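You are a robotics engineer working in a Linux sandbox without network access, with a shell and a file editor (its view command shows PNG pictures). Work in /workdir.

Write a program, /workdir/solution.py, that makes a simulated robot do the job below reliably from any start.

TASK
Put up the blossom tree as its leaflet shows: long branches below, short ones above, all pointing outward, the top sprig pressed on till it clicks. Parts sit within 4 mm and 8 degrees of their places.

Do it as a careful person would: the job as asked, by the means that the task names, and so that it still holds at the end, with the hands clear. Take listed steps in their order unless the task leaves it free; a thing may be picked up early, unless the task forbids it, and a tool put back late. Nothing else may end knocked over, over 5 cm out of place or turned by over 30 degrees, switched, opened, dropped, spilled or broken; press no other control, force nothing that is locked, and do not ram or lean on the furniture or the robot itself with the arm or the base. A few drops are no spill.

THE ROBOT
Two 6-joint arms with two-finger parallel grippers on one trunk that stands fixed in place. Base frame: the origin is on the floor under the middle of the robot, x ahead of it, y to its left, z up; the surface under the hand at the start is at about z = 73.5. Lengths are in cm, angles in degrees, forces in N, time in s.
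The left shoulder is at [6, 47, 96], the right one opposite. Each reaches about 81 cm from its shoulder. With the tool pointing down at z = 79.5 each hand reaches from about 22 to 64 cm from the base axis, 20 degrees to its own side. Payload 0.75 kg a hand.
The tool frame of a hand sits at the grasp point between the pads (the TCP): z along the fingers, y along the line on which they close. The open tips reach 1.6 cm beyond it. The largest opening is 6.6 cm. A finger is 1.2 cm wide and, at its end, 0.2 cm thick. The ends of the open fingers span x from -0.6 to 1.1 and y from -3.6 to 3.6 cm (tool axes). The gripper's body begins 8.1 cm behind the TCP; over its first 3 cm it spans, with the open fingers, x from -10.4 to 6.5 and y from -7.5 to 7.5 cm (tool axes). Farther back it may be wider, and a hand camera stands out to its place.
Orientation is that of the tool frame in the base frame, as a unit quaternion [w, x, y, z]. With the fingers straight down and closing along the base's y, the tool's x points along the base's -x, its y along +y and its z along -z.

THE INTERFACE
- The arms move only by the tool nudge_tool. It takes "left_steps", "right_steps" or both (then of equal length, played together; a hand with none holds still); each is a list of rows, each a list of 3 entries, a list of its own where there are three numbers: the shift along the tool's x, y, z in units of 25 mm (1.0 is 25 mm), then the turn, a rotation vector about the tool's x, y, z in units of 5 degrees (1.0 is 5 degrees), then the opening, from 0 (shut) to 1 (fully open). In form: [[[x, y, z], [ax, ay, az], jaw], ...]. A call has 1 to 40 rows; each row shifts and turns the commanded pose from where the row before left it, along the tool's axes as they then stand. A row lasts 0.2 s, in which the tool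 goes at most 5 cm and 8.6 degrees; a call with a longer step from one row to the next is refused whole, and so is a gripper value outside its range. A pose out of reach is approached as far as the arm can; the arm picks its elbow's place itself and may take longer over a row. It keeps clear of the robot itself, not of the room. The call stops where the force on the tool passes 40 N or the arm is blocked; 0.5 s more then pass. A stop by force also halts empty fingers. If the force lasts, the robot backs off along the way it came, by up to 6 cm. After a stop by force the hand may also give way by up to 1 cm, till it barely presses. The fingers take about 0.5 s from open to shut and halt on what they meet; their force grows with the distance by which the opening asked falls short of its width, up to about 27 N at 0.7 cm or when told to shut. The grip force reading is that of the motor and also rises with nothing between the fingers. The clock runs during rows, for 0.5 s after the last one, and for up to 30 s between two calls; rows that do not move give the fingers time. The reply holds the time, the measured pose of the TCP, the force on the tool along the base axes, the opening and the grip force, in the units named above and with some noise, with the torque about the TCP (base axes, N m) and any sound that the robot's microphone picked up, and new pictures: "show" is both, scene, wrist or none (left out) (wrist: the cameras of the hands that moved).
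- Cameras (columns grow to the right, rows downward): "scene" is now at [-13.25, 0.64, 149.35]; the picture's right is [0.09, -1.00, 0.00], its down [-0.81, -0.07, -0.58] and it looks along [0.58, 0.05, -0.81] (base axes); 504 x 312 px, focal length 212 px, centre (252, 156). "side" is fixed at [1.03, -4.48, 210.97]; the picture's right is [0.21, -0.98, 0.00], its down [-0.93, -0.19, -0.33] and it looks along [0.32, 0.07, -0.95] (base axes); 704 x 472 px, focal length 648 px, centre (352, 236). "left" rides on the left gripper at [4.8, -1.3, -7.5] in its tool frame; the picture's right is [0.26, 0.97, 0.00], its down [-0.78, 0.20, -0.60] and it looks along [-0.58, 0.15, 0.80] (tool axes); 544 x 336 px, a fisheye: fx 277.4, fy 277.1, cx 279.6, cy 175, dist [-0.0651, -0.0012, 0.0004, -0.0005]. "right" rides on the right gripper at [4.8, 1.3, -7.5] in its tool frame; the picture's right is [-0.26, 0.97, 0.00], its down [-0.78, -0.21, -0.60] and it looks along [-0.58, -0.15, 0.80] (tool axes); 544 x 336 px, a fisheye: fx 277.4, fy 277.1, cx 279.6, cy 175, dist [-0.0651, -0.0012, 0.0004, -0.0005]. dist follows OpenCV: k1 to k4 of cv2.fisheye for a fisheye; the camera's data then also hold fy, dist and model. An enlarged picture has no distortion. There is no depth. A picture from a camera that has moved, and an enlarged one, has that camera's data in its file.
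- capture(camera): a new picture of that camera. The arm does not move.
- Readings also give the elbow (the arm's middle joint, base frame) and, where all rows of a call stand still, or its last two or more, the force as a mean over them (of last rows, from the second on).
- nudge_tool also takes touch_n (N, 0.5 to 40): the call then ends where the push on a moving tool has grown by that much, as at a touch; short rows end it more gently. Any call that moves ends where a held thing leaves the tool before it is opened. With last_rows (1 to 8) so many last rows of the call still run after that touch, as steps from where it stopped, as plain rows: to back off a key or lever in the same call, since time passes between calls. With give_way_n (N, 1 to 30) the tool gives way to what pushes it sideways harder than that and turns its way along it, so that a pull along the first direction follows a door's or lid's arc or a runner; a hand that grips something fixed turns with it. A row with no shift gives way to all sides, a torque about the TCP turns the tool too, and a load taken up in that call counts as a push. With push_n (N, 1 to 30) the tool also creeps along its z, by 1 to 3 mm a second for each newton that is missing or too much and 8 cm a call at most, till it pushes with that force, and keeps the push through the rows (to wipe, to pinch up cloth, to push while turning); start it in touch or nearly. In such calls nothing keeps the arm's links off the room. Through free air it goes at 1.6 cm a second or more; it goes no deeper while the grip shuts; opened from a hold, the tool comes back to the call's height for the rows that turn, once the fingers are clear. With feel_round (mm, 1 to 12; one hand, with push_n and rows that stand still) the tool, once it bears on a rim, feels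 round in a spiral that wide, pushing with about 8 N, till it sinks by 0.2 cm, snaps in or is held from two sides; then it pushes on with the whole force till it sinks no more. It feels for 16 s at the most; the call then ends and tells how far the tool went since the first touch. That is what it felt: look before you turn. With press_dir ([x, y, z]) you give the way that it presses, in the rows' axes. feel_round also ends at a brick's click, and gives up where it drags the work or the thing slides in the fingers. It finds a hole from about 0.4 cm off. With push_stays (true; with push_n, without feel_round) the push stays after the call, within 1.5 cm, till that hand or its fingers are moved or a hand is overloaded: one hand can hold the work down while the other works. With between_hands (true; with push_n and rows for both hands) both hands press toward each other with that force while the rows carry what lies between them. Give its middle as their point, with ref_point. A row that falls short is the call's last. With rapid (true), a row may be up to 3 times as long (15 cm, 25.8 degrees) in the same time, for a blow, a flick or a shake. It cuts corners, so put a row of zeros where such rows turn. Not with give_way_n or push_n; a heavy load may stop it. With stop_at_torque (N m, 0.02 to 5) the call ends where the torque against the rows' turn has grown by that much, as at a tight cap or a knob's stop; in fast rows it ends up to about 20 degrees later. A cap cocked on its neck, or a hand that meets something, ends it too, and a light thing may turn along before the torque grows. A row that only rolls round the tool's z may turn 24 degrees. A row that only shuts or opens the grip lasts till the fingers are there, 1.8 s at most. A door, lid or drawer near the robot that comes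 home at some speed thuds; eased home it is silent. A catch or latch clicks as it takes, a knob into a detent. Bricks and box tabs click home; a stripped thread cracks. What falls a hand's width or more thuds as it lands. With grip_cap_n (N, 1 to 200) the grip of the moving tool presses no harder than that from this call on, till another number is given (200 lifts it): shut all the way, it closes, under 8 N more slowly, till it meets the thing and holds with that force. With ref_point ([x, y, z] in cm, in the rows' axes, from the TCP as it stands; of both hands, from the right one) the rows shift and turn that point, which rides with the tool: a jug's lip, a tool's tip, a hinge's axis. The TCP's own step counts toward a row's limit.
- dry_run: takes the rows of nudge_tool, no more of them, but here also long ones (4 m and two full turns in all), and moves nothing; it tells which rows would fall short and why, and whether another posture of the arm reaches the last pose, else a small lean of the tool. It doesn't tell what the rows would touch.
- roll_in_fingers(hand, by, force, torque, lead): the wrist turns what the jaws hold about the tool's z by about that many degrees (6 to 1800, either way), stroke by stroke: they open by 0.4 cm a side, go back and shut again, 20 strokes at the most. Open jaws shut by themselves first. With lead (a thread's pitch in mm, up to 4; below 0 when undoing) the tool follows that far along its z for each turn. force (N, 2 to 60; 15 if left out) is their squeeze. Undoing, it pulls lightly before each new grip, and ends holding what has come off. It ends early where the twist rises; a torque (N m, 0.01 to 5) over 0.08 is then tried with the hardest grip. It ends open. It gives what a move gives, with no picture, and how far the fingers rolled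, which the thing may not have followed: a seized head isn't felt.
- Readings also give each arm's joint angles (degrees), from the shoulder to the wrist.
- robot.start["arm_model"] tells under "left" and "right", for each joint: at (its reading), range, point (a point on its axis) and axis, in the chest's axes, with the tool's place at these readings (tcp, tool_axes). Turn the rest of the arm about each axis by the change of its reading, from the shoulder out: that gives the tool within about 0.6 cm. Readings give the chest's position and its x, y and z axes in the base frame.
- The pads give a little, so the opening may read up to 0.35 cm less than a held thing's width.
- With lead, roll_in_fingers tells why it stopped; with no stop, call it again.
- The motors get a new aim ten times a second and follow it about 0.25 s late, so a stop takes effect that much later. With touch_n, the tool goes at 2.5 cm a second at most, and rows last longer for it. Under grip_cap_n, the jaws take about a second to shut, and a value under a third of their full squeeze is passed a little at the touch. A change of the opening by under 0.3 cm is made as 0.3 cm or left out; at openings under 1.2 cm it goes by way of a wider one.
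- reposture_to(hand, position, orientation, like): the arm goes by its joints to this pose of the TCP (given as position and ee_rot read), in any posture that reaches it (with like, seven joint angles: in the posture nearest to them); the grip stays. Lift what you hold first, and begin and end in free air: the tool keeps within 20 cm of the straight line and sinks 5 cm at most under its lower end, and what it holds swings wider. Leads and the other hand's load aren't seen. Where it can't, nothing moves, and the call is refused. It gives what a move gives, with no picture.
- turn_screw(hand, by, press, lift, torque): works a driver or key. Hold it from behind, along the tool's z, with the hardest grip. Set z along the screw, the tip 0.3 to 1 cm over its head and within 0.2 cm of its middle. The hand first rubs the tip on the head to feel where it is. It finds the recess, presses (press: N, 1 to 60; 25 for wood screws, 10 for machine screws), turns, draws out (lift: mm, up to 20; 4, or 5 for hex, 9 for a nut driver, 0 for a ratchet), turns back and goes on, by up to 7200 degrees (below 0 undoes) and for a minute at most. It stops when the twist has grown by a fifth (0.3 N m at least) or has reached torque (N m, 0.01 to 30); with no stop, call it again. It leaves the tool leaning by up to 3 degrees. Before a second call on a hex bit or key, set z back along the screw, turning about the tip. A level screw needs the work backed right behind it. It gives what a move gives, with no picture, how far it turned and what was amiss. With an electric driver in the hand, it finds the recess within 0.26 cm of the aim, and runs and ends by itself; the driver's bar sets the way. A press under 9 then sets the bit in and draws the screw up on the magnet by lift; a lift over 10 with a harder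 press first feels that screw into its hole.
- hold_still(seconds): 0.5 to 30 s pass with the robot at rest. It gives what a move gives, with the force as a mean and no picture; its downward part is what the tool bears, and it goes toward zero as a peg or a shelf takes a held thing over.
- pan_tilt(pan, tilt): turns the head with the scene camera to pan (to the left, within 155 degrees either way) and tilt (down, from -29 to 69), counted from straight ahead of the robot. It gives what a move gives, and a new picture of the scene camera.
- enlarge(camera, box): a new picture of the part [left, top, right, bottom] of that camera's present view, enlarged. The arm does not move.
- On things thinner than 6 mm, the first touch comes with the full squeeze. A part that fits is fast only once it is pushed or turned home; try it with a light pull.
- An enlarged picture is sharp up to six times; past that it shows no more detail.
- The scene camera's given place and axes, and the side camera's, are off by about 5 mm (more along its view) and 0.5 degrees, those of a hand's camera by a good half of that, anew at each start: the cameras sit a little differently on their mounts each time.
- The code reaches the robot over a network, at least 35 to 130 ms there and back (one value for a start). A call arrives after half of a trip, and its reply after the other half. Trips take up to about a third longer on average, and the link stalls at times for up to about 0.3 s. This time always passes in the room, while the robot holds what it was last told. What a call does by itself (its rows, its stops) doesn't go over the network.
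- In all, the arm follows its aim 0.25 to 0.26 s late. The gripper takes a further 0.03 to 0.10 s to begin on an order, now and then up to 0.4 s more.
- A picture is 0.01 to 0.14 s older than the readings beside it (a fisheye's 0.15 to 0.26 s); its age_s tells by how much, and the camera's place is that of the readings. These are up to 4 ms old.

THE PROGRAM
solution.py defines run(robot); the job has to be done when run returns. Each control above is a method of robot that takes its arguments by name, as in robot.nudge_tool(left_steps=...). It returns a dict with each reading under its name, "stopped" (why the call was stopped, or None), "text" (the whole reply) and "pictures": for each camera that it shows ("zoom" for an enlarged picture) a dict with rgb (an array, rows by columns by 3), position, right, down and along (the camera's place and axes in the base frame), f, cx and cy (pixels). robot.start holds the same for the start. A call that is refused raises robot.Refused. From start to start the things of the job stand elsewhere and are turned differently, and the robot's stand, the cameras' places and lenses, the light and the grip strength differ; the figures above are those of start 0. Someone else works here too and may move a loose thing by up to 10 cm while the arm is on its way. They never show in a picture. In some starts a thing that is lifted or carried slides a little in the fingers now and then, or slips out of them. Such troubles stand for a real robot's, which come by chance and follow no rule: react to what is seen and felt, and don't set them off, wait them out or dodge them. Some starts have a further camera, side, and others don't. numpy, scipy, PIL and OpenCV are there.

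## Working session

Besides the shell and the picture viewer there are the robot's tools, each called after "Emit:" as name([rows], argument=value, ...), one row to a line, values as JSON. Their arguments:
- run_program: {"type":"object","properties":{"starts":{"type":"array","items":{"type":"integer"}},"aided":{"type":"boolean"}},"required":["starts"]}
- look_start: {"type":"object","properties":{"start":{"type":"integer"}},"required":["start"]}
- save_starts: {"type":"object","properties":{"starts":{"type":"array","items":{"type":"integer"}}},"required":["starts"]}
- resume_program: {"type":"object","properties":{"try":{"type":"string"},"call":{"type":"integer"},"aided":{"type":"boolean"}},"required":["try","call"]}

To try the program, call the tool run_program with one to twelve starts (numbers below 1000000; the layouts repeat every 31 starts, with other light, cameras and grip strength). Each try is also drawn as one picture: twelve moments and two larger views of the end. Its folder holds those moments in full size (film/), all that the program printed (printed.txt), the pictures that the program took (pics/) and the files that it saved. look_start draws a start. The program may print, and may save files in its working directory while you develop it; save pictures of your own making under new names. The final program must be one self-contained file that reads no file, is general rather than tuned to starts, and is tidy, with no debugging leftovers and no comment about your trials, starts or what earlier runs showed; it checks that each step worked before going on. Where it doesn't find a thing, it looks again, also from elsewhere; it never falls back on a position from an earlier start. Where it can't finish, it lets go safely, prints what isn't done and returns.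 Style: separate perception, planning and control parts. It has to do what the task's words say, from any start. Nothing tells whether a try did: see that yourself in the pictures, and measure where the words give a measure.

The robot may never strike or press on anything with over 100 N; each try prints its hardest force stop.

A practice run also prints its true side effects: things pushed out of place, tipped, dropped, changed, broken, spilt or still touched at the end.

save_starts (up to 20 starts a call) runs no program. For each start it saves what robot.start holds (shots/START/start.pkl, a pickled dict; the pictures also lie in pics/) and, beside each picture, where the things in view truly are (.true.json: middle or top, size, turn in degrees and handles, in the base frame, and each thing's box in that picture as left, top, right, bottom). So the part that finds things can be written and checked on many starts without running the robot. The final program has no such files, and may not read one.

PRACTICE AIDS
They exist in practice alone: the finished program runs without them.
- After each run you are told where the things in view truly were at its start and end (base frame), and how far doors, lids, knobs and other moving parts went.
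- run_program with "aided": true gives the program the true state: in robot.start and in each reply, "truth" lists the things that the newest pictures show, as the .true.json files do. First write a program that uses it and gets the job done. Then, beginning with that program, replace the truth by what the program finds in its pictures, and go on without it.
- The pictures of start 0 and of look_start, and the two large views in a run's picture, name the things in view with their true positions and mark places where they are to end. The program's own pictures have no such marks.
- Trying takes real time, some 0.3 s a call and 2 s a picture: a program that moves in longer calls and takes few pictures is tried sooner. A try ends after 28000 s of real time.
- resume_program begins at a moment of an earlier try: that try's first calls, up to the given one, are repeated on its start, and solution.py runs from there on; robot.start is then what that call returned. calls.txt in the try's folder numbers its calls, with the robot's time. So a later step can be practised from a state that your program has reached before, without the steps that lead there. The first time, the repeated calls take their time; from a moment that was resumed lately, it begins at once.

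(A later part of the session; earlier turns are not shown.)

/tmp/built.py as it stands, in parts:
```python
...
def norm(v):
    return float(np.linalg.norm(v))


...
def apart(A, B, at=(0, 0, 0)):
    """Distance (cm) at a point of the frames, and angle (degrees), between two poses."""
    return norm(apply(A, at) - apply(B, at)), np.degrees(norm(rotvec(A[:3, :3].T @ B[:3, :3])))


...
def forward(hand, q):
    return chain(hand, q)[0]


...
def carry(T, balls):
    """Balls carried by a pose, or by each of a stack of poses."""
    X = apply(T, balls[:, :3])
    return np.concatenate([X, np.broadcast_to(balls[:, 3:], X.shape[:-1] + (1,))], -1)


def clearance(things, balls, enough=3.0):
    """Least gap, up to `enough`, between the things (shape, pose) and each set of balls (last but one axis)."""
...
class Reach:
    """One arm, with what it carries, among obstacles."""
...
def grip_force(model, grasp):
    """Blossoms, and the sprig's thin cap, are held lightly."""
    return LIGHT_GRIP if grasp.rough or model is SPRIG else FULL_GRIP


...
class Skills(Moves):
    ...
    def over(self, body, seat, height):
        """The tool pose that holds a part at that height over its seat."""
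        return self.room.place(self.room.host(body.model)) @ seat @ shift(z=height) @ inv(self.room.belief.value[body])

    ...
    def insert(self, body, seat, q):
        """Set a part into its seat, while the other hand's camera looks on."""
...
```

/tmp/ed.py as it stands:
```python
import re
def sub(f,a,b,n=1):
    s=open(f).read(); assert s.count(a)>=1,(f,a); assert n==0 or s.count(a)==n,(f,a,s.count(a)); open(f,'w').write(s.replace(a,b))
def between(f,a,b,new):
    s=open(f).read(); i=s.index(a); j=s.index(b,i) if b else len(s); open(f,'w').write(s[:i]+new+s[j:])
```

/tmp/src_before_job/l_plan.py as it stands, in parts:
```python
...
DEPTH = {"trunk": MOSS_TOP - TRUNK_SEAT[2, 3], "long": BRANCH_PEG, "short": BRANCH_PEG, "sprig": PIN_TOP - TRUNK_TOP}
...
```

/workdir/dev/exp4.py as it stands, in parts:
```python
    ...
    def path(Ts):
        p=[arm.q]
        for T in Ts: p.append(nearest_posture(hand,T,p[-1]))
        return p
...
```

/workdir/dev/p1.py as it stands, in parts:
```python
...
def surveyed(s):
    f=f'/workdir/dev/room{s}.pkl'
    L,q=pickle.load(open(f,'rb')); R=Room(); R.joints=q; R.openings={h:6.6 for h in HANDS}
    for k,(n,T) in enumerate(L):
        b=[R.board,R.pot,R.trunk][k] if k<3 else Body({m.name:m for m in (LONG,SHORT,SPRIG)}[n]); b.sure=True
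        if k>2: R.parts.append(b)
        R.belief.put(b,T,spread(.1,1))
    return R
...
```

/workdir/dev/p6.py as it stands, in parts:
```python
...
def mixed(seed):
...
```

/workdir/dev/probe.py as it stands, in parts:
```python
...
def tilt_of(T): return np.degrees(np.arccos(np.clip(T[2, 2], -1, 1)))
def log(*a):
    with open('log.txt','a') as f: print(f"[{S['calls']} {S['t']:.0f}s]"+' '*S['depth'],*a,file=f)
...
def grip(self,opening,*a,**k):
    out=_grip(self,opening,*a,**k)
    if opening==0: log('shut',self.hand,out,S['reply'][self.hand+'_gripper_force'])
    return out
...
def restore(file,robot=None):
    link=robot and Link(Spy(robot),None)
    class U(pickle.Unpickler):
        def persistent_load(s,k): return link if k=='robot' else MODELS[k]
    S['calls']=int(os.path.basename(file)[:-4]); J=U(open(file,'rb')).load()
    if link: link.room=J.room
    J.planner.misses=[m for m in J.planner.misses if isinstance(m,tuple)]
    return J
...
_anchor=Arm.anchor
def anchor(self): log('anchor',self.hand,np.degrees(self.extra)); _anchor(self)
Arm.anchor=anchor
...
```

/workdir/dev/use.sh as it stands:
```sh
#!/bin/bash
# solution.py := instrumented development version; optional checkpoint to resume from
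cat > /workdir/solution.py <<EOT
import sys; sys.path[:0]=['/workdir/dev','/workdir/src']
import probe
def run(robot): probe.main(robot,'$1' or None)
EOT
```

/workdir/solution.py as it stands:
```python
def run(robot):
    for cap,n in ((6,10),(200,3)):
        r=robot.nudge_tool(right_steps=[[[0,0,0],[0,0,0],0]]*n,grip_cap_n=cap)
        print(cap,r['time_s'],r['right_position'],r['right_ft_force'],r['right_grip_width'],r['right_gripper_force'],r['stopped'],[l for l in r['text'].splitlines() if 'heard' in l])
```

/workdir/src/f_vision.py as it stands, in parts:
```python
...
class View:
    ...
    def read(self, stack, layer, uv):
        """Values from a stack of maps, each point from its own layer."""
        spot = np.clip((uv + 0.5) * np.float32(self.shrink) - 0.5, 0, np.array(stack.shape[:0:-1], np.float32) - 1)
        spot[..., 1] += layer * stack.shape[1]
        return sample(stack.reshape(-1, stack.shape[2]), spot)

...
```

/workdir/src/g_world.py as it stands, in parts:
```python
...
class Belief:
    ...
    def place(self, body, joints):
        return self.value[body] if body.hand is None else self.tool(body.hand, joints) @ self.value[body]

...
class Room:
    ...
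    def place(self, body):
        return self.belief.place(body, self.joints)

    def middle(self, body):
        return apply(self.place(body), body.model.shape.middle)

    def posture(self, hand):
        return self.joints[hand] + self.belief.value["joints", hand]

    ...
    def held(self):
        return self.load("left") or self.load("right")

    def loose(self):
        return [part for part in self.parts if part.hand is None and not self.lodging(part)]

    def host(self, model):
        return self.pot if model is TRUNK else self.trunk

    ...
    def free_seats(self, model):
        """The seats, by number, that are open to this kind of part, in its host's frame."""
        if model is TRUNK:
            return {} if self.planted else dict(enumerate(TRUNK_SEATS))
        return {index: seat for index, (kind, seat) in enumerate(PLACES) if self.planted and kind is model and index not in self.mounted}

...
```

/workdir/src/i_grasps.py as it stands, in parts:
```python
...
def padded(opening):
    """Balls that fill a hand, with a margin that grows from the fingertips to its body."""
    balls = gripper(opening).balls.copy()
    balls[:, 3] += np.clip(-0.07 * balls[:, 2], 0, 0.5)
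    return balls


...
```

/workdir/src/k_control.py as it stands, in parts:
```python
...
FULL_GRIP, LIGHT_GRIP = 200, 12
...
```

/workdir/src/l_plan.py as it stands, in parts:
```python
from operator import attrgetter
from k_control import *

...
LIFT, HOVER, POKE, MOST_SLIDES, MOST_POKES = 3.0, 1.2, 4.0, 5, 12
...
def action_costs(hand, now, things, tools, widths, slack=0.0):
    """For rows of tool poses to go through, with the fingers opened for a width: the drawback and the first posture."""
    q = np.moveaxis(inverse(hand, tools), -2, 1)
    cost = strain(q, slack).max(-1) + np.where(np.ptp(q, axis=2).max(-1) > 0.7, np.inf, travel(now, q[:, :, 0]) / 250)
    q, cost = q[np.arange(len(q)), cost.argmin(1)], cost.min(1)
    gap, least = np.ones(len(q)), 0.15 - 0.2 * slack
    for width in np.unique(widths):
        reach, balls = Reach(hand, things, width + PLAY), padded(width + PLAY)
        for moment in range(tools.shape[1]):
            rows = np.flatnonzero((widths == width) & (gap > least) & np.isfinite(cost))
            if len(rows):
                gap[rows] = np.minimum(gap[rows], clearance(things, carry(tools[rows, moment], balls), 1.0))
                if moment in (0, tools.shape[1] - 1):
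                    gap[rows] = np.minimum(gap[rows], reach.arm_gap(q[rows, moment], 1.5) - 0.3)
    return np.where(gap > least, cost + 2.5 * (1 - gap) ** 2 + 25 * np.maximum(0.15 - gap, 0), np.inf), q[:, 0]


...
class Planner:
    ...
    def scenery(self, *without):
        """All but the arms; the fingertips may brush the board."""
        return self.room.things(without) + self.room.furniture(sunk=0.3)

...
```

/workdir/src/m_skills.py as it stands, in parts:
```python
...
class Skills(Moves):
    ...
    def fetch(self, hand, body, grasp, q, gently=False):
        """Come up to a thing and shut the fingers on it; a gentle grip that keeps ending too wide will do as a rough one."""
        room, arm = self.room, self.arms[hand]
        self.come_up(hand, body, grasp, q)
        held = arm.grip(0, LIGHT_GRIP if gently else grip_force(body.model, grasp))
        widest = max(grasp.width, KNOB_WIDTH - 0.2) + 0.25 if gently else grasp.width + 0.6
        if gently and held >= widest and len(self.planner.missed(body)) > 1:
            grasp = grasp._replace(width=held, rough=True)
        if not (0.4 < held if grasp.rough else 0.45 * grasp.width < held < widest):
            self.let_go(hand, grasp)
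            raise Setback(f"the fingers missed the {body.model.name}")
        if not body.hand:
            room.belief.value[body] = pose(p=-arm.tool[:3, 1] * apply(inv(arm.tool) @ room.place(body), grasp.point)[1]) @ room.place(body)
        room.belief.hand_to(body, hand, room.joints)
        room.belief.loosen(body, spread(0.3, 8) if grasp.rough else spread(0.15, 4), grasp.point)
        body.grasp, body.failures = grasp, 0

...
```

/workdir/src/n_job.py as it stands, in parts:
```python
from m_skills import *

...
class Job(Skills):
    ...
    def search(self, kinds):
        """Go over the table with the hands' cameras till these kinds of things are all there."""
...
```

View /tmp/m.png

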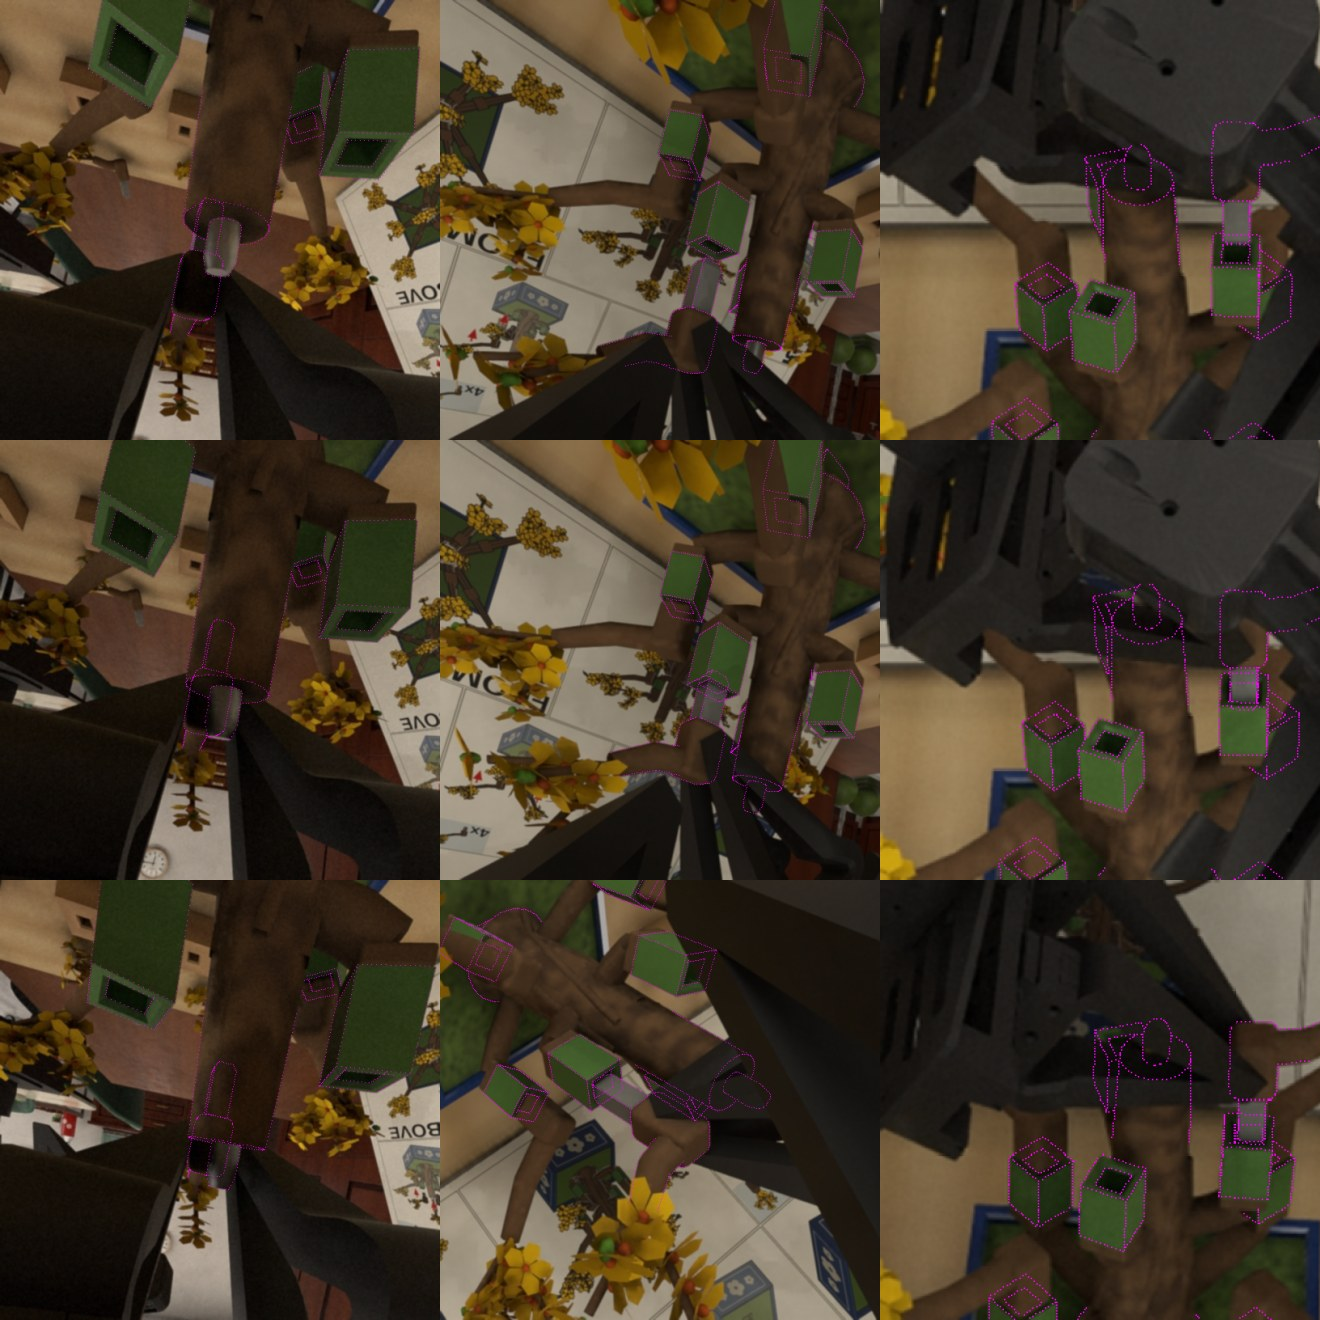

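```bash
cd /workdir; cat src/i_grasps.py; sed -n 88,150p src/l_plan.py; grep -n -A32 "^def gripper" src/*.py
```

```text
from h_motion import *

PLAY, BACK = 1.3, 4.5
ROUND, SQUARE, ACROSS = range(0, 180, 15), (0, 90), (0,)
ANY_LEAN, SIDEWAYS = range(0, 360, 15), [side * lean for side in (1, -1) for lean in (45, 60, 75, 90, 105, 120, 126)]


def padded(opening):
    """Balls that fill a hand, with a margin that grows from the fingertips to its body."""
    balls = gripper(opening).balls.copy()
    balls[:, 3] += np.clip(-0.07 * balls[:, 2], 0, 0.5)
    return balls


class Grasp(NamedTuple):
    """A way to hold a thing; a rough one, by the blossoms, only serves to fetch it from a tight spot."""
    tool: np.ndarray
    width: float
    point: np.ndarray
    site: int = 0
    cost: float = 0.0
    rough: bool = False


def on_peg(model, points):
    """Whether these points of a part will be inside its seat."""
    return points[..., 2] < TIPS[model.name][2] + DEPTH[model.name]


def own_gap(model, grasp):
    """How far a part stays from the hand that comes up to it and shuts, where it is not to be touched."""
    part = carry(inv(grasp.tool), model.shape.balls)
    coming = np.concatenate([part + [0, 0, back, 0] for back in (0, 1.5, 3)])
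    gap = (gripper(grasp.width + PLAY).distance(coming[:, :3]) - coming[:, 3]).min()
    return gap if grasp.rough or gap < 0 else min(gap, (gripper(grasp.width + 0.5).distance(part[:, :3]) - part[:, 3]).min() + 0.25)


def firm_grasps(sites):
    """Each site has a point, an axis, a width, the closing line's azimuths, the hand's leans, the fingertips' depths and a drawback."""
    for site, (point, axis, width, azimuths, leans, depths, drawback) in enumerate(sites):
        for azimuth, lean, depth in grid(azimuths, leans, depths):
            G = frame(point, axis, [1, 0.01, 0.01]) @ turn(2, azimuth) @ turn(1, lean) @ shift(z=depth - 1.6)
            yield Grasp(G, width, np.array(point, float), site, drawback + 0.8 * (depths[0] - depth))


def crown_grasps(model):
    """Grasps on a branch's blossoms in which both fingers meet them well inside their pads, and nearly opposite each other."""
    balls = np.array(BLOSSOMS[model.name] if model in (LONG, SHORT) else [])
    for turns, depth in ((T, depth) for T in all_turns()[::4] for depth in (1.2, 2.4) if len(balls)):
        G = pose(turns[:3, :3], model.heart) @ shift(z=depth - 1.6)
        x, y, z, radius = carry(inv(G), balls).T
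        inside = np.minimum(1.6 - z, 0.6 + 0.35 * (1.6 - z) - np.abs(x))
        extents = [side * y + np.sqrt(np.maximum(radius ** 2 - np.minimum(inside, 0) ** 2, 0)) - 9 * (inside < -radius) for side in (1, -1)]
        (i, j), (upper, lower) = np.argmax(extents, 1), np.max(extents, 1)
        skew = np.hypot(x[i] - x[j], z[i] - z[j]) / max(upper + lower, 0.1)
        if min(inside[i], inside[j]) > 0.35 and skew < 0.3 and upper + lower < FULL_OPENING - 0.5:
            G = G @ shift(y=(upper - lower) / 2)
            yield Grasp(G, FULL_OPENING - PLAY, apply(G, [0, 0, 1.6 - depth]), -1, 9 + 25 * skew - 4 * min(inside[i], inside[j], 1), True)


def blindness(model, tool):
    """How much of a part its own blossoms hide from the camera of the hand that comes up to it."""
    eye = apply(tool @ shift(z=-BACK), camera_mount("left")[:3, 3] * [1, 0, 1])
    return 1 - in_sight([(Shape(blossoms(model.name)), np.eye(4))], eye, np.array(LANDMARKS[model.name])).mean() if model is not TRUNK else 0


class Grasps:
    """All the ways to hold one kind of part: as a list, the firm ones first, and each of their fields as an array."""

    def __init__(self, model, sites):
        self.each = []
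        for grasp in (*firm_grasps(sites), *crown_grasps(model)):
            gap = own_gap(model, grasp)
            for tool in (grasp.tool, grasp.tool @ turn(2, 180)) if gap > 0.1 else ():
                self.each.append(grasp._replace(tool=tool, cost=grasp.cost + 4 * max(0.45 - gap, 0) + 2 * blindness(model, tool) ** 2))
        self.tool, self.width, self.point, self.site, self.cost, self.rough = (np.array(column) for column in zip(*self.each))
        self.firm = (~self.rough).sum()

    def apart_from(self, point):
        """Which firm grasps hold the part elsewhere."""
        return np.linalg.norm(self.point[:self.firm] - point, axis=1) > 1.2

    def beside(self, G, width, wanted):
        """Drawback of each wanted firm grasp while another hand holds the part with G; infinite where the hands would meet."""
        cost, other = np.full(self.firm, np.inf), [(gripper(width + 0.6 * PLAY), G)]
        wanted = np.flatnonzero(wanted & (self.tool[:self.firm, :3, 2] @ G[:3, 2] < 0.6))
        for own in np.unique(self.width[wanted]):
            rows = wanted[self.width[wanted] == own]
            gap = clearance(other, carry(self.tool[rows], padded(own + PLAY)), 1.0)
            cost[rows] = np.where(gap > 0.3, 2.5 * (1 - gap) ** 2, np.inf)
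        return cost

    @cached_property
    def pairs(self):
        """The same for every two firm grasps."""
        later = np.arange(self.firm) > np.arange(self.firm)[:, None]
        cost = np.array([self.beside(grasp.tool, grasp.width, self.apart_from(grasp.point) & own)
                         for grasp, own in zip(self.each, later)], np.float32)
        return np.minimum(cost, cost.T)


@lru_cache(maxsize=None)
def grasps_for(model):
    peg = ([0, 0, -1.3], UP, 0.8, SQUARE, ANY_LEAN, (0.6,), 0.3)
    knob = ([0, 0, 1.3], UP, KNOB_WIDTH, ACROSS, ANY_LEAN, (0.8, 0.4), 0.0)
    sites = {"long": [knob, peg, ([1.7, 0, 1.73], [1, 0, 0.09], 1.04, ROUND, ANY_LEAN, (0.6,), 0.7),
                      ([3.0, 0, 1.94], [1, 0, 0.33], 0.97, ROUND, ANY_LEAN, (0.55,), 1.2)],
             "short": [knob, peg, ([1.65, 0, 1.9], [1, 0, 0.45], 1.0, ROUND, ANY_LEAN, (0.6, 0.35), 0.9)],
             "sprig": [([0, 0, 1.45], UP, CAP_WIDTH, ROUND, SIDEWAYS, (0.85, 0.55), 0.0)],
             "trunk": [([0, 0, 14.6], UP, 2.15, ROUND, ANY_LEAN, (0.9,), 0.0), ([0, 0, 1.3], UP, 1.6, SQUARE, ANY_LEAN, (0.9,), 1.0)]
             + [(apply(T, [0, 0, -1]), UP, 1.46, (45, 135), ANY_LEAN, (0.8,), 1.5) for T in SOCKETS[:4]]}
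    return Grasps(model, sites[model.name])
        return self.room.things(without) + self.room.furniture(sunk=0.3)

    def all_puts(self, model, things, seat, slack=0.0):
        """The drawback of each firm grasp (columns) of each hand (rows) for setting a part on its seat."""
        grasps = grasps_for(model)
        tools, widths = leaving(seat @ grasps.tool[:grasps.firm], DEPTH[model.name] + HOVER), grasps.width[:grasps.firm]
        own = np.where(on_peg(model, grasps.point), np.inf, grasps.cost)[:grasps.firm]
        return np.array([action_costs(hand, self.room.posture(hand), things, tools, widths, slack)[0] for hand in HANDS]) + own

    def ease(self, pot, trunk, places, filled):
        """The least drawback of filling each of these places of a tree that stands so."""
        things = [(POT.shape, pot)] + self.room.furniture()
        return np.array([min(self.all_puts(PLACES[index][0], things + tree(trunk, set(filled) - {index}), trunk @ PLACES[index][1]).min(), BLOCKED)
                         for index in places])

    def seats(self, model):
        """Where the next part of this kind may go: the drawback, and the pose in its host's frame."""
        room, pot = self.room, self.room.place(self.room.pot)
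        if model is TRUNK:
            costs = np.array([self.ease(pot, pot @ seat, range(4, 8), range(7)).sum() for seat in TRUNK_SEATS])
            return list(zip(0.5 * (costs - costs.min()), TRUNK_SEATS))
        if model is SPRIG:
            return [(0.0, PLACES[-1][1] @ turn(2, angle)) for angle in range(0, 360, 5)]
        free, trunk = [k for k, place in enumerate(PLACES) if place[0] is model and k not in room.mounted], room.place(room.trunk)
        loss = self.ease(pot, trunk, free, [*room.mounted, *free]) - self.ease(pot, trunk, free, room.mounted)
        return [(loss.max() - own, PLACES[k][1]) for own, k in zip(loss, free)]

    def outlook(self, model, seats, without):
        """The drawback still to come, with hand-overs, once a hand (rows) has a part with a firm grasp (columns)."""
        grasps, things, host = grasps_for(model), self.scenery(*without), self.room.place(self.room.host(model))
        ahead = np.min([drawback + risk + self.all_puts(model, things, host @ seat, slack)
                        for drawback, seat in seats for slack, risk in ((0.0, 0.0), (0.7, AWKWARD))], 0)
        for _ in range(3):
            ahead = np.minimum(ahead, HAND_OVER + 0.5 * grasps.cost[:grasps.firm] + (grasps.pairs + ahead[::-1, None]).min(-1))
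        return ahead

    def pick_costs(self, model, T, things, slack=1.0):
        """The drawback, and the first posture, of each grasp (columns) of each hand (rows) for a part that lies so."""
        grasps = grasps_for(model)
        cost, q = zip(*(action_costs(hand, self.room.posture(hand), things, coming(T @ grasps.tool), grasps.width, slack) for hand in HANDS))
        return np.array(cost) + 0.3 * grasps.cost, np.array(q)

    def missed(self, body):
        """The grasp sites of the picks that have been begun, and not finished, where this thing is."""
        return [site for spot, site in self.misses if norm(spot - self.room.middle(body)) < 3]

    def best_pick(self, bodies, ahead=None, slack=1.0):
        """The best way to take one of the bodies; a grasp with no way onward serves to lay it down anew."""
        picks = [Pick(np.inf)]
        for body in bodies:
            grasps, T, things = grasps_for(body.model), self.room.place(body), self.scenery(body)
            cost, q = self.pick_costs(body.model, T, things, slack)
            cost[:, :grasps.firm] += 2 * DETOUR if ahead is None else np.minimum(ahead, 2 * DETOUR)
            cost[:, grasps.firm:] += 2 * DETOUR
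            if self.room.plugged(body):
                levers, straight_wrist = np.linalg.norm(grasps.point[:, :2], axis=1), np.maximum(1 - np.abs(q[..., 4]) / 0.45, 0)
                cost += 0.8 * levers + 20 * (levers > 0.5) * straight_wrist
            cost += 4 * (self.room.gap(body.model, shift(z=LIFT) @ T, [body]) < -0.3)
            missed = self.missed(body)
            cost += RANDOM.uniform(1, 3, cost.shape) * len(missed) + DETOUR * np.maximum((grasps.site[:, None] == missed).sum(1) - 1, 0)
            side, k = np.unravel_index(cost.argmin(), cost.shape)
            picks.append(Pick(cost[side, k], body, HANDS[side], grasps.each[k], q[side, k]))
        return min(picks, key=COST)
src/c_shapes.py:90:def gripper_shape(millimetres):
src/c_shapes.py-91-    """A hand in its tool frame, with the fingers that far apart."""
src/c_shapes.py-92-    pieces = [block([-0.1, 0, -8.4], [2.9, 7.6, 1.3], 0.8), block([-0.8, 0, -11.3], [3.0, 2.4, 2.0], 1.0),
src/c_shapes.py-93-              block([-8.0, 0, -11.3], [3.0, 2.7, 2.5], 1.2), block([-4.0, 0, -13.0], [3.0, 2.0, 1.5], 1.4),
src/c_shapes.py-94-              rod([0, 0, -15.5], [0, 0, -20], 3.8), rod([5.0, -1.4, -8.1], [5.0, 1.4, -8.1], 1.4), rod([4.6, 0, -9.3], [2.0, 0, -11.0], 1.6)]
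src/c_shapes.py-95-    for side in (-1, 1):
src/c_shapes.py-96-        for z in (1.5, 1.2, 0.85, 0.4, -0.15, -0.85, -1.7, -2.7, -3.9):
src/c_shapes.py-97-            back = 1.6 - z
src/c_shapes.py-98-            radius = 0.1 + back / 6.3
src/c_shapes.py-99-            y, x = side * (millimetres / 20 + radius + 0.05 * max(-z, 0)), 0.6 + 0.35 * back - radius
src/c_shapes.py-100-            pieces.append(rod([-x, y, z], [x, y, z], radius))
src/c_shapes.py-101-        pieces.append(block([0, side * (millimetres / 20 + 1.3), -6.0], [2.0, 1.3, 1.3], 1.1))
src/c_shapes.py-102-    return Shape(pieces)
src/c_shapes.py-103-
src/c_shapes.py-104-
src/c_shapes.py:105:def gripper(opening):
src/c_shapes.py-106-    return gripper_shape(int(round(10 * opening)))
src/c_shapes.py-107-
src/c_shapes.py-108-
src/c_shapes.py-109-def arm_balls(hand, q):
src/c_shapes.py-110-    """Balls along the upper arm and the forearm."""
src/c_shapes.py-111-    points = chain(hand, q)[2]
src/c_shapes.py-112-    shoulder, elbow, wrist = (points[..., i:i + 1, :] for i in (0, 2, 3))
src/c_shapes.py-113-    X = np.concatenate([shoulder + (elbow - shoulder) * np.linspace(0.4, 1, 4)[:, None],
src/c_shapes.py-114-                        elbow + (wrist - elbow) * np.linspace(0.15, 0.9, 7)[:, None]], -2)
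src/c_shapes.py-115-    return np.concatenate([X, np.broadcast_to(np.r_[[6.5] * 4, [4.0] * 7][:, None], X.shape[:-1] + (1,))], -1)
src/c_shapes.py-116-
src/c_shapes.py-117-
src/c_shapes.py-118-def arm_shape(hand, q):
src/c_shapes.py-119-    _, _, points = chain(hand, q)
src/c_shapes.py-120-    return Shape([rod(0.6 * points[0] + 0.4 * points[2], points[2], 6.5), rod(points[2], points[3], 4.0)])
```

```bash
cd /workdir; cat > dev/p12.py <<'E'
# clearance of the shut fingers at the seat, against how the insertion went
from p1 import *
import probe,glob,re,sys
out=[]
for d in sorted(glob.glob('/workdir/runs/04[2]_start*')+glob.glob('/workdir/runs/039_start*')):
    L=open(d+'/log.txt').read().splitlines()
    steps=[i for i,l in enumerate(L) if '---- step' in l]+[len(L)]
    for a,b in zip(steps,steps[1:]):
        seg=L[a:b]; ins=[l for l in seg if re.search(r'\] insert ',l)]
        if not ins or any('measure' in l for l in seg[:3]): continue
        n=int(L[a][1:].split()[0]); q=np.radians([float(x) for x in re.findall(r'-?\d+',ins[0].split('[')[-1])])
        try: J=probe.restore(f'{d}/ck/{n}.pkl')
        except Exception as e: continue
        R=J.room; body=R.held()
        if not body or body.model is SPRIG: continue
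        T=forward(body.hand,q); host=R.place(R.host(body.model))
        seat=min(R.free_seats(body.model).values(),key=lambda s: sum(apart(J.over(body,s,DEPTH[body.model.name]+HOVER),T)))
        tool=J.over(body,seat,0); th=J.planner.scenery(body); w=body.grasp.width
        g=[float(clearance(th,carry(tool,padded(o)),1.0)) for o in (w+PLAY,w+.4,w)]
        left=[re.search(r'offset \[(.*?)\]',l).group(1).split()[2] for l in seg if 'offset' in l and 'None' not in l]
        out.append((g[2],d[-11:],n,body.model.name,body.grasp.site,np.round(g,2),sum('push_home' in l for l in seg),left[-1] if left else None,[l.split('SETBACK')[1] for l in seg if 'SETBACK' in l]))
for o in sorted(out,key=lambda o:o[0])[:45]: print(*o[1:])
print(len(out))
E
dev/py dev/p12.py
```

```text
042_start51 540 short 0 [ 0.24 -0.2  -0.39] 3 0.68 []
042_start51 329 short 0 [ 0.25 -0.19 -0.38] 3 1.46 [' the short does not go down']
042_start55 333 short 0 [ 0.28 -0.17 -0.37] 3 0.69 []
042_start59 318 short 0 [ 0.32 -0.1  -0.28] 3 0.72 []
39_start169 371 short 0 [ 0.44  0.04 -0.12] 3 0.66 []
042_start58 332 short 0 [ 0.41  0.03 -0.11] 3 0.43 []
042_start56 325 short 0 [ 0.47  0.09 -0.06] 0 1.38 []
042_start54 362 short 0 [ 0.5   0.14 -0.03] 2 0.27 []
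39_start173 365 short 0 [ 0.5   0.12 -0.03] 0 1.41 []
39_start170 341 short 0 [ 0.53  0.16 -0.01] 0 1.35 []
39_start168 364 short 0 [0.56 0.19 0.03] 3 0.29 []
39_start171 348 short 0 [0.61 0.21 0.05] 3 0.42 []
39_start174 647 short 0 [0.45 0.23 0.07] 0 1.39 []
042_start55 227 long 2 [0.43 0.19 0.11] 0 1.22 []
39_start167 216 long 0 [0.41 0.23 0.15] 0 1.43 []
042_start60 479 short 2 [0.18 0.18 0.18] 0 1.06 []
39_start169 186 long 0 [0.51 0.31 0.23] 0 1.29 []
042_start84 246 long 3 [0.25 0.21 0.24] 0 0.36 []
042_start84 283 short 2 [0.63 0.34 0.24] 0 1.13 []
39_start197 347 short 0 [0.69 0.38 0.26] 0 1.31 []
042_start61 438 short 0 [0.72 0.38 0.29] 0 1.44 []
39_start174 436 long 2 [0.49 0.33 0.29] 0 2.04 [' the long does not go in']
042_start57 290 short 0 [0.75 0.41 0.3 ] 0 1.32 []
042_start60 529 short 2 [0.31 0.31 0.31] 0 1.34 []
042_start51 141 long 0 [0.61 0.42 0.34] 0 1.25 []
39_start193 456 short 0 [0.76 0.44 0.35] 0 1.68 []
042_start60 304 long 2 [0.48 0.43 0.36] 0 None [' the right arm did not get where it was sent']
042_start58 180 long 0 [0.73 0.43 0.37] 0 1.25 []
042_start54 166 long 2 [0.53 0.4  0.37] 0 1.45 []
042_start84 331 short 0 [0.97 0.61 0.44] 0 1.47 []
042_start58 129 long 0 [0.79 0.51 0.45] 0 1.18 []
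39_start170 162 long 0 [0.73 0.54 0.46] 0 1.24 []
042_start53 190 long 0 [0.65 0.54 0.46] 0 1.17 []
042_start84 149 long 0 [0.82 0.53 0.46] 0 1.31 []
39_start193 198 long 0 [0.85 0.55 0.48] 0 1.47 []
39_start171 151 long 2 [0.73 0.54 0.48] 0 1.03 []
39_start172 294 short 2 [0.5 0.5 0.5] 0 1.38 []
042_start59 445 short 0 [0.87 0.58 0.5 ] 0 1.39 []
042_start58 446 short 2 [0.51 0.51 0.51] 0 1.18 []
042_start53 340 short 2 [0.91 0.65 0.56] 0 1.52 []
39_start171 190 long 0 [0.96 0.69 0.63] 0 1.65 []
042_start51 641 short 2 [0.65 0.65 0.65] 0 1.3 []
042_start84 116 long 0 [0.63 0.62 0.65] 0 1.3 []
39_start167 184 long 0 [0.95 0.72 0.67] 0 1.3 []
042_start57 401 short 2 [0.67 0.67 0.67] 0 1.33 []
193
```

```bash
cd /workdir; cat dev/ed.py; cat > dev/q.py <<'E'
import sys; sys.path.insert(0,'/workdir/dev')
from ed import sub
sub('l_plan','''    """For rows of tool poses to go through, with the fingers opened for a width: the drawback and the first posture."""''','''    """For rows of tool poses to go through, with the fingers opened for a width and shut at the last: the drawback and the first posture."""''')
sub('l_plan','''        reach, balls = Reach(hand, things, width + PLAY), padded(width + PLAY)
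        for moment in range(tools.shape[1]):
            rows = np.flatnonzero((widths == width) & (gap > least) & np.isfinite(cost))
            if len(rows):
                gap[rows] = np.minimum(gap[rows], clearance(things, carry(tools[rows, moment], balls), 1.0))
''','''        reach, opened, shut = Reach(hand, things, width + PLAY), padded(width + PLAY), padded(width)
        for moment, balls in [*enumerate([opened] * tools.shape[1]), (-1, shut[shut[:, 2] > -7])]:
            rows = np.flatnonzero((widths == width) & (gap > least) & np.isfinite(cost))
            if len(rows):
                gap[rows] = np.minimum(gap[rows], clearance(things, carry(tools[rows, moment], balls), 1.0))
''')
sub('m_skills','''        held = arm.grip(0, LIGHT_GRIP if gently else grip_force(body.model, grasp))
''','''        held = arm.pinch(LIGHT_GRIP if gently else grip_force(body.model, grasp))
''')
sub('k_control','''    def anchor(self):''','''    def pinch(self, force):
        """Shut the fingers slowly, so that they don't flick the thing away, and only then squeeze; the opening tells what they hold."""
        with suppress(Setback):
            self.grip(0, LIGHT_GRIP)
        return self.grip(0, force)

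    def anchor(self):''')
E
dev/py dev/q.py; sed -n 150,185p src/l_plan.py; cat dev/p6.py; sed -n 40,60p dev/p1.py
```

```text
import re
def _f(f): return f if '.' in f else f'/workdir/src/{f}.py'
def sub(f,a,b,n=1):
    f=_f(f)
    s=open(f).read(); assert s.count(a)>=1,(f,a); assert n==0 or s.count(a)==n,(f,a,s.count(a)); open(f,'w').write(s.replace(a,b))
def between(f,a,b,new):
    f=_f(f)
    s=open(f).read(); i=s.index(a); j=s.index(b,i) if b else len(s); open(f,'w').write(s[:i]+new+s[j:])
        return min(picks, key=COST)

    def firm_pick(self, body):
        pick = self.best_pick([body], 0.0)
        if not pick.body or pick.grasp.rough:
            raise Setback(f"the {body.model.name} can't be got at")
        return pick

    def grown(self, model):
        """The tree as it will stand once all parts of this kind are on it."""
        room = self.room
        trunk = room.place(room.trunk) if room.planted else room.place(room.pot) @ TRUNK_SEATS[0]
        return tree(trunk, range({TRUNK: 0, LONG: 4}.get(model, 7)))

    def access(self, model, T, things, ahead=0.0):
        """The least drawback of a grasp on a part that lies so among these things."""
        costs, firm = self.pick_costs(model, T, things)[0], grasps_for(model).firm
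        return min((costs[:, :firm] + ahead).min(), costs[:, firm:].min(initial=NO_WAY) + np.min(ahead) + DETOUR, NO_WAY)

    def near_parts(self):
        room = self.room
        return [part for part in room.loose() if part.sure and norm((room.middle(part) - room.middle(room.pot))[:2]) < 28]

    def endangered(self, model):
        """The loose parts that will be hard to get at once all parts of this kind are on the tree."""
        room, grown, near = self.room, self.grown(model), self.near_parts()
        losses = [np.ptp([self.access(part.model, room.place(part), self.scenery(part) + more) for more in ([], grown)]) for part in near]
        return [near[k] for k in np.argsort(losses)[::-1] if losses[k] > 2.5]

    def next_pick(self):
        """What to take next, and whether it is only to be moved aside."""
        room, model = self.room, self.room.due()
        if pick := room.planted and self.plan_slide() or self.plan_poke():
            return pick, True
        due = [room.trunk] if model is TRUNK else [part for part in room.loose() if part.sure and part.model is model]
        endangered = self.endangered(model)
# planner walks on layouts mixed from the recorded ones
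import sys,os,glob,re
from p1 import *
import probe
probe.log=lambda *a:None
def pool():
    f='/workdir/dev/pool.pkl'
    if os.path.exists(f): return pickle.load(open(f,'rb'))
    out=[]
    for run in sorted(glob.glob('/workdir/runs/02[156]_start*')):
        n=int(re.search(r'^\[(\d+) \S+ +pick_up',open(run+'/log.txt').read(),re.M)[1]); n=max(k for k in (int(x[:-4]) for x in os.listdir(run+'/ck')) if k<=n)
        R=probe.restore(f'{run}/ck/{n}.pkl').room; B=inv(R.place(R.board))
        out.append((R.place(R.board),[(b.model.name,B@R.place(b)) for b in [R.pot,R.trunk]+R.parts]))
    pickle.dump(out,open(f,'wb')); return out
def mixed(seed):
    rng=np.random.default_rng(seed); L=pool(); every=[x for _,l in L for x in l]; R=Room()
    R.joints={h:probe.PARKED[h].copy() for h in HANDS}; R.openings={h:6.6 for h in HANDS}
    B=upright([[rng.uniform(55,62),rng.uniform(-10,4),BOARD_TOP,rng.uniform(-3,3)]])[0]; R.belief.put(R.board,B,spread(.1,1))
    for name in ['pot','trunk']+['long']*4+['short']*3+['sprig']:
        m=probe.MODELS[name]; own=[T for n,T in every if n==name]
        while True:
            T=own[rng.integers(len(own))]; held=name!='pot' and tilt_of(T)<8 and clearance([(BLOCKS,np.eye(4))],np.r_[apply(T,TIPS[name]),0][None])<0
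            if not held: T=moved(T,np.r_[rng.normal(size=2)*(1.5 if name in('pot','trunk') else 3),0,0,0,rng.uniform(-np.pi,np.pi)],apply(T,m.shape.middle))
            balls=carry(B@T,m.shape.balls)
            if not held and name!='pot':
                T=shift(z=-R.floor_gap(m,(B@T)[None])[0])@T; balls=carry(B@T,m.shape.balls)
            if clearance(R.things()+([] if held else R.furniture()[2:]),balls)>0.1: break
        b={'pot':R.pot,'trunk':R.trunk}.get(name) or Body(m); b.sure=True
        if name not in('pot','trunk'): R.parts.append(b)
        R.belief.put(b,B@T,spread(.1,1))
    return R
if __name__=='__main__':
    if len(sys.argv)==1:
        for B,l in pool(): print(B[:2,3].round(),l[0][1][:2,3].round(),round(yaw_of(l[0][1]))%90,len(l),end=' | ')
    for s in map(int,sys.argv[1:]):
        R=mixed(s); print('seed',s,'board',R.place(R.board)[:2,3].round(),'pot',R.middle(R.pot)[:2].round(),flush=True); walk(R); print('end',s,R.due() and R.due().name,flush=True)
        if np.isfinite(cost): T=R.place(R.host(m))@seat; txt+=f' put {cost:.1f}'
        else:
            try: q=P.resting_place(b)
            except Setback as e: print(txt,e); return
            T=shift(z=-LIFT)@forward(b.hand,q)@R.belief.value[b]; txt+=f' lay {apply(T,b.model.shape.middle).round()} tilt {tilt_of(T):.0f}'
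        b.hand=None; R.belief.value[b]=T; R.clicked=True; R.book(); txt+=f' awk {P.awkwardness(np.eye(4)):.1f}' if m is TRUNK and R.planted else ''; print(txt,f'{time.time()-t:.0f}s',flush=True)
if __name__=='__main__':
  for s in map(int,sys.argv[2:]):
    R=surveyed(s); R.belief.value[R.pot]=shift(x=-float(sys.argv[1]))@R.place(R.pot)
    print('start',s,R.middle(R.pot)[:2],[round(norm(R.place(R.pot)[:2,3]-SHOULDER[h][:2])) for h in HANDS]); walk(R)
```

```bash
cd /workdir; diff -r backup/src_v10 src | grep -v pycache | head -60
```

```text
diff -r backup/src_v10/k_control.py src/k_control.py
156a157,162
>     def pinch(self, force):
>         """Shut the fingers slowly, so that they don't flick the thing away, and only then squeeze; the opening tells what they hold."""
>         with suppress(Setback):
>             self.grip(0, LIGHT_GRIP)
>         return self.grip(0, force)
> 
diff -r backup/src_v10/l_plan.py src/l_plan.py
17c17
<     """For rows of tool poses to go through, with the fingers opened for a width: the drawback and the first posture."""
---
>     """For rows of tool poses to go through, with the fingers opened for a width and shut at the last: the drawback and the first posture."""
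23,24c23,24
<         reach, balls = Reach(hand, things, width + PLAY), padded(width + PLAY)
<         for moment in range(tools.shape[1]):
---
>         reach, opened, shut = Reach(hand, things, width + PLAY), padded(width + PLAY), padded(width)
>         for moment, balls in [*enumerate([opened] * tools.shape[1]), (-1, shut[shut[:, 2] > -7])]:
diff -r backup/src_v10/m_skills.py src/m_skills.py
156c156
<         held = arm.grip(0, LIGHT_GRIP if gently else grip_force(body.model, grasp))
---
>         held = arm.pinch(LIGHT_GRIP if gently else grip_force(body.model, grasp))
```

```bash
cd /workdir; cat > dev/q.py <<'E'
import sys; sys.path.insert(0,'/workdir/dev')
from ed import sub
sub('n_job','''        elif room.due() in missing or missing and not self.searches:
            self.search(missing)
''','''        elif self.must_search(missing):
            self.search(missing)
''')
sub('n_job','''    def deliver(self, body):''','''    def must_search(self, missing):
        """Missing parts are looked for at once, again when their kind is due, and further once no other of that kind is at hand."""
        due = self.room.due()
        if due not in missing:
            return bool(missing) and not self.searches
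        return self.searches < MOST_SEARCHES / 2 or not any(part.sure and part.model is due for part in self.room.loose())

    def deliver(self, body):''')
E
dev/py dev/q.py; (timeout 560 dev/py dev/p6.py 1 2 3 4 5 6 7 8 > /tmp/a.txt 2>&1 &) ; timeout 560 dev/py dev/p6.py 11 12 13 14 15 16 17 18 > /tmp/b.txt 2>&1; sleep 15; cat /tmp/a.txt /tmp/b.txt | grep -E "^seed|^end|no pick|lay|slide|no meeting|Error|put [0-9][0-9]" | cut -c1-150
```

```text
seed 1 board [59.  3.] pot [50.  3.]
end 1 None
seed 2 board [57. -6.] pot [50. -4.]
end 2 None
seed 3 board [56. -7.] pot [45. -9.]
  sprig [ 62. -15.] tilt 94 pick r0 24.6 aside (2s) lay [ 45. -30.  76.] tilt 95 3s
end 3 None
seed 4 board [62. -3.] pot [55.  2.]
  sprig [ 51. -15.] tilt 92 pick r0 1.4 aside (2s) lay [ 37. -26.  76.] tilt 90 3s
  slide right site 5 4.8 by [-4.4  0. ] -20 11.9->2.8 15s
  no pick long
end 4 None
seed 5 board [61.  1.] pot [57.  4.]
  slide left site 3 4.8 by [-4.4  0. ] 0 11.5->2.3 14s
  long [53. 21.] tilt 5 pick l0 24.3 aside (2s) lay [42. 21. 76.] tilt 31 5s
end 5 None
seed 6 board [59. -5.] pot [51. -2.]
  sprig [ 58. -25.] tilt 92 pick r0 24.5  (5s) lay [ 34. -28.  76.] tilt 94 15s
end 6 None
seed 7 board [59.  3.] pot [48. -1.]
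  sprig [ 65. -11.] tilt 94 pick r0 26.6 aside (1s) lay [ 42. -21.  76.] tilt 90 2s
seed 11 board [56. -3.] pot [49. -4.]
end 11 None
seed 12 board [57.  3.] pot [ 48. -23.]
  sprig [43. -3.] tilt 93 pick l0 3.8 aside (2s) lay [44.  1. 76.] tilt 84 3s
  sprig [44.  1.] tilt 84 pick r0 24.8  (4s) lay [43. -1. 76.] tilt 88 13s
end 12 None
seed 13 board [61.  2.] pot [59.  8.]
  sprig [61. -7.] tilt 4 pick r0 14.1 aside (1s) lay [ 38. -22.  77.] tilt 62 1s
  slide left site 3 5.0 by [-2.2  -3.81] 20 11.5->2.7 15s
end 13 None
seed 14 board [61. -5.] pot [50. -4.]
  sprig [ 58. -13.] tilt 4 pick r0 26.7 aside (2s) lay [ 51. -27.  76.] tilt 73 3s
end 14 None
seed 15 board [60.  1.] pot [ 49. -24.]
end 15 None
seed 16 board [59. -4.] pot [55. -4.]
  slide right site 2 5.1 by [ 2.2  -3.81] -20 11.6->3.0 18s
  sprig [ 60. -20.] tilt 91 pick r0 24.5  (3s) lay [ 35. -25.  76.] tilt 101 11s
end 16 None
seed 17 board [61. -8.] pot [49. -9.]
end 17 None
seed 18 board [58.  0.] pot [51.  1.]
end 18 None
```

```bash
cd /workdir; sed -n '/^seed 4/,/^end 4/p' /tmp/a.txt; cat > dev/q.py <<'E'
from p6 import *
R=mixed(4)
for b in R.parts: print(b.model.name,R.middle(b).round(),round(tilt_of(R.place(b))),[round(norm(R.middle(b)-s)) for s in SHOULDER.values()])
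E
dev/py dev/q.py; dev/use.sh; cp -r src backup/src_v11
```

```text
seed 4 board [62. -3.] pot [55.  2.]
  sprig [ 51. -15.] tilt 92 pick r0 1.4 aside (2s) lay [ 37. -26.  76.] tilt 90 3s
  trunk [ 43. -10.] tilt 0 pick r0 0.6  (2s) put 0.3 awk 11.9 2s
  slide right site 5 4.8 by [-4.4  0. ] -20 11.9->2.8 15s
  long [44. 16.] tilt 3 pick l0 2.7  (21s) put 1.1 21s
  long [35. 16.] tilt 2 pick l2 4.0  (16s) put 0.5 17s
  long [53. 17.] tilt 4 pick l2 11.1  (12s) > r1 > l2 put 0.4 13s
  no pick long
  none long
  short [ 42. -35.] tilt 133 pick r1 5.1  (1s) > l2 put 0.3 2s
  short [ 57. -28.] tilt 124 pick r1 5.0  (1s) > l2 put 0.3 1s
  short [ 65. -22.] tilt 125 pick r1 5.4  (0s) > l2 put 0.6 1s
  sprig [ 37. -26.] tilt 90 pick r0 2.1  (5s) put 1.3 5s
end 4 None
long [44. 16. 79.] 3 [52, 76]
long [35. 16. 79.] 2 [46, 71]
long [53. 17. 79.] 4 [59, 81]
long [67.  1. 76.] 54 [79, 80]
short [ 42. -35.  76.] 133 [91, 43]
short [ 57. -28.  76.] 124 [92, 58]
short [ 65. -22.  76.] 125 [93, 67]
sprig [ 51. -15.  76.] 92 [79, 59]
```

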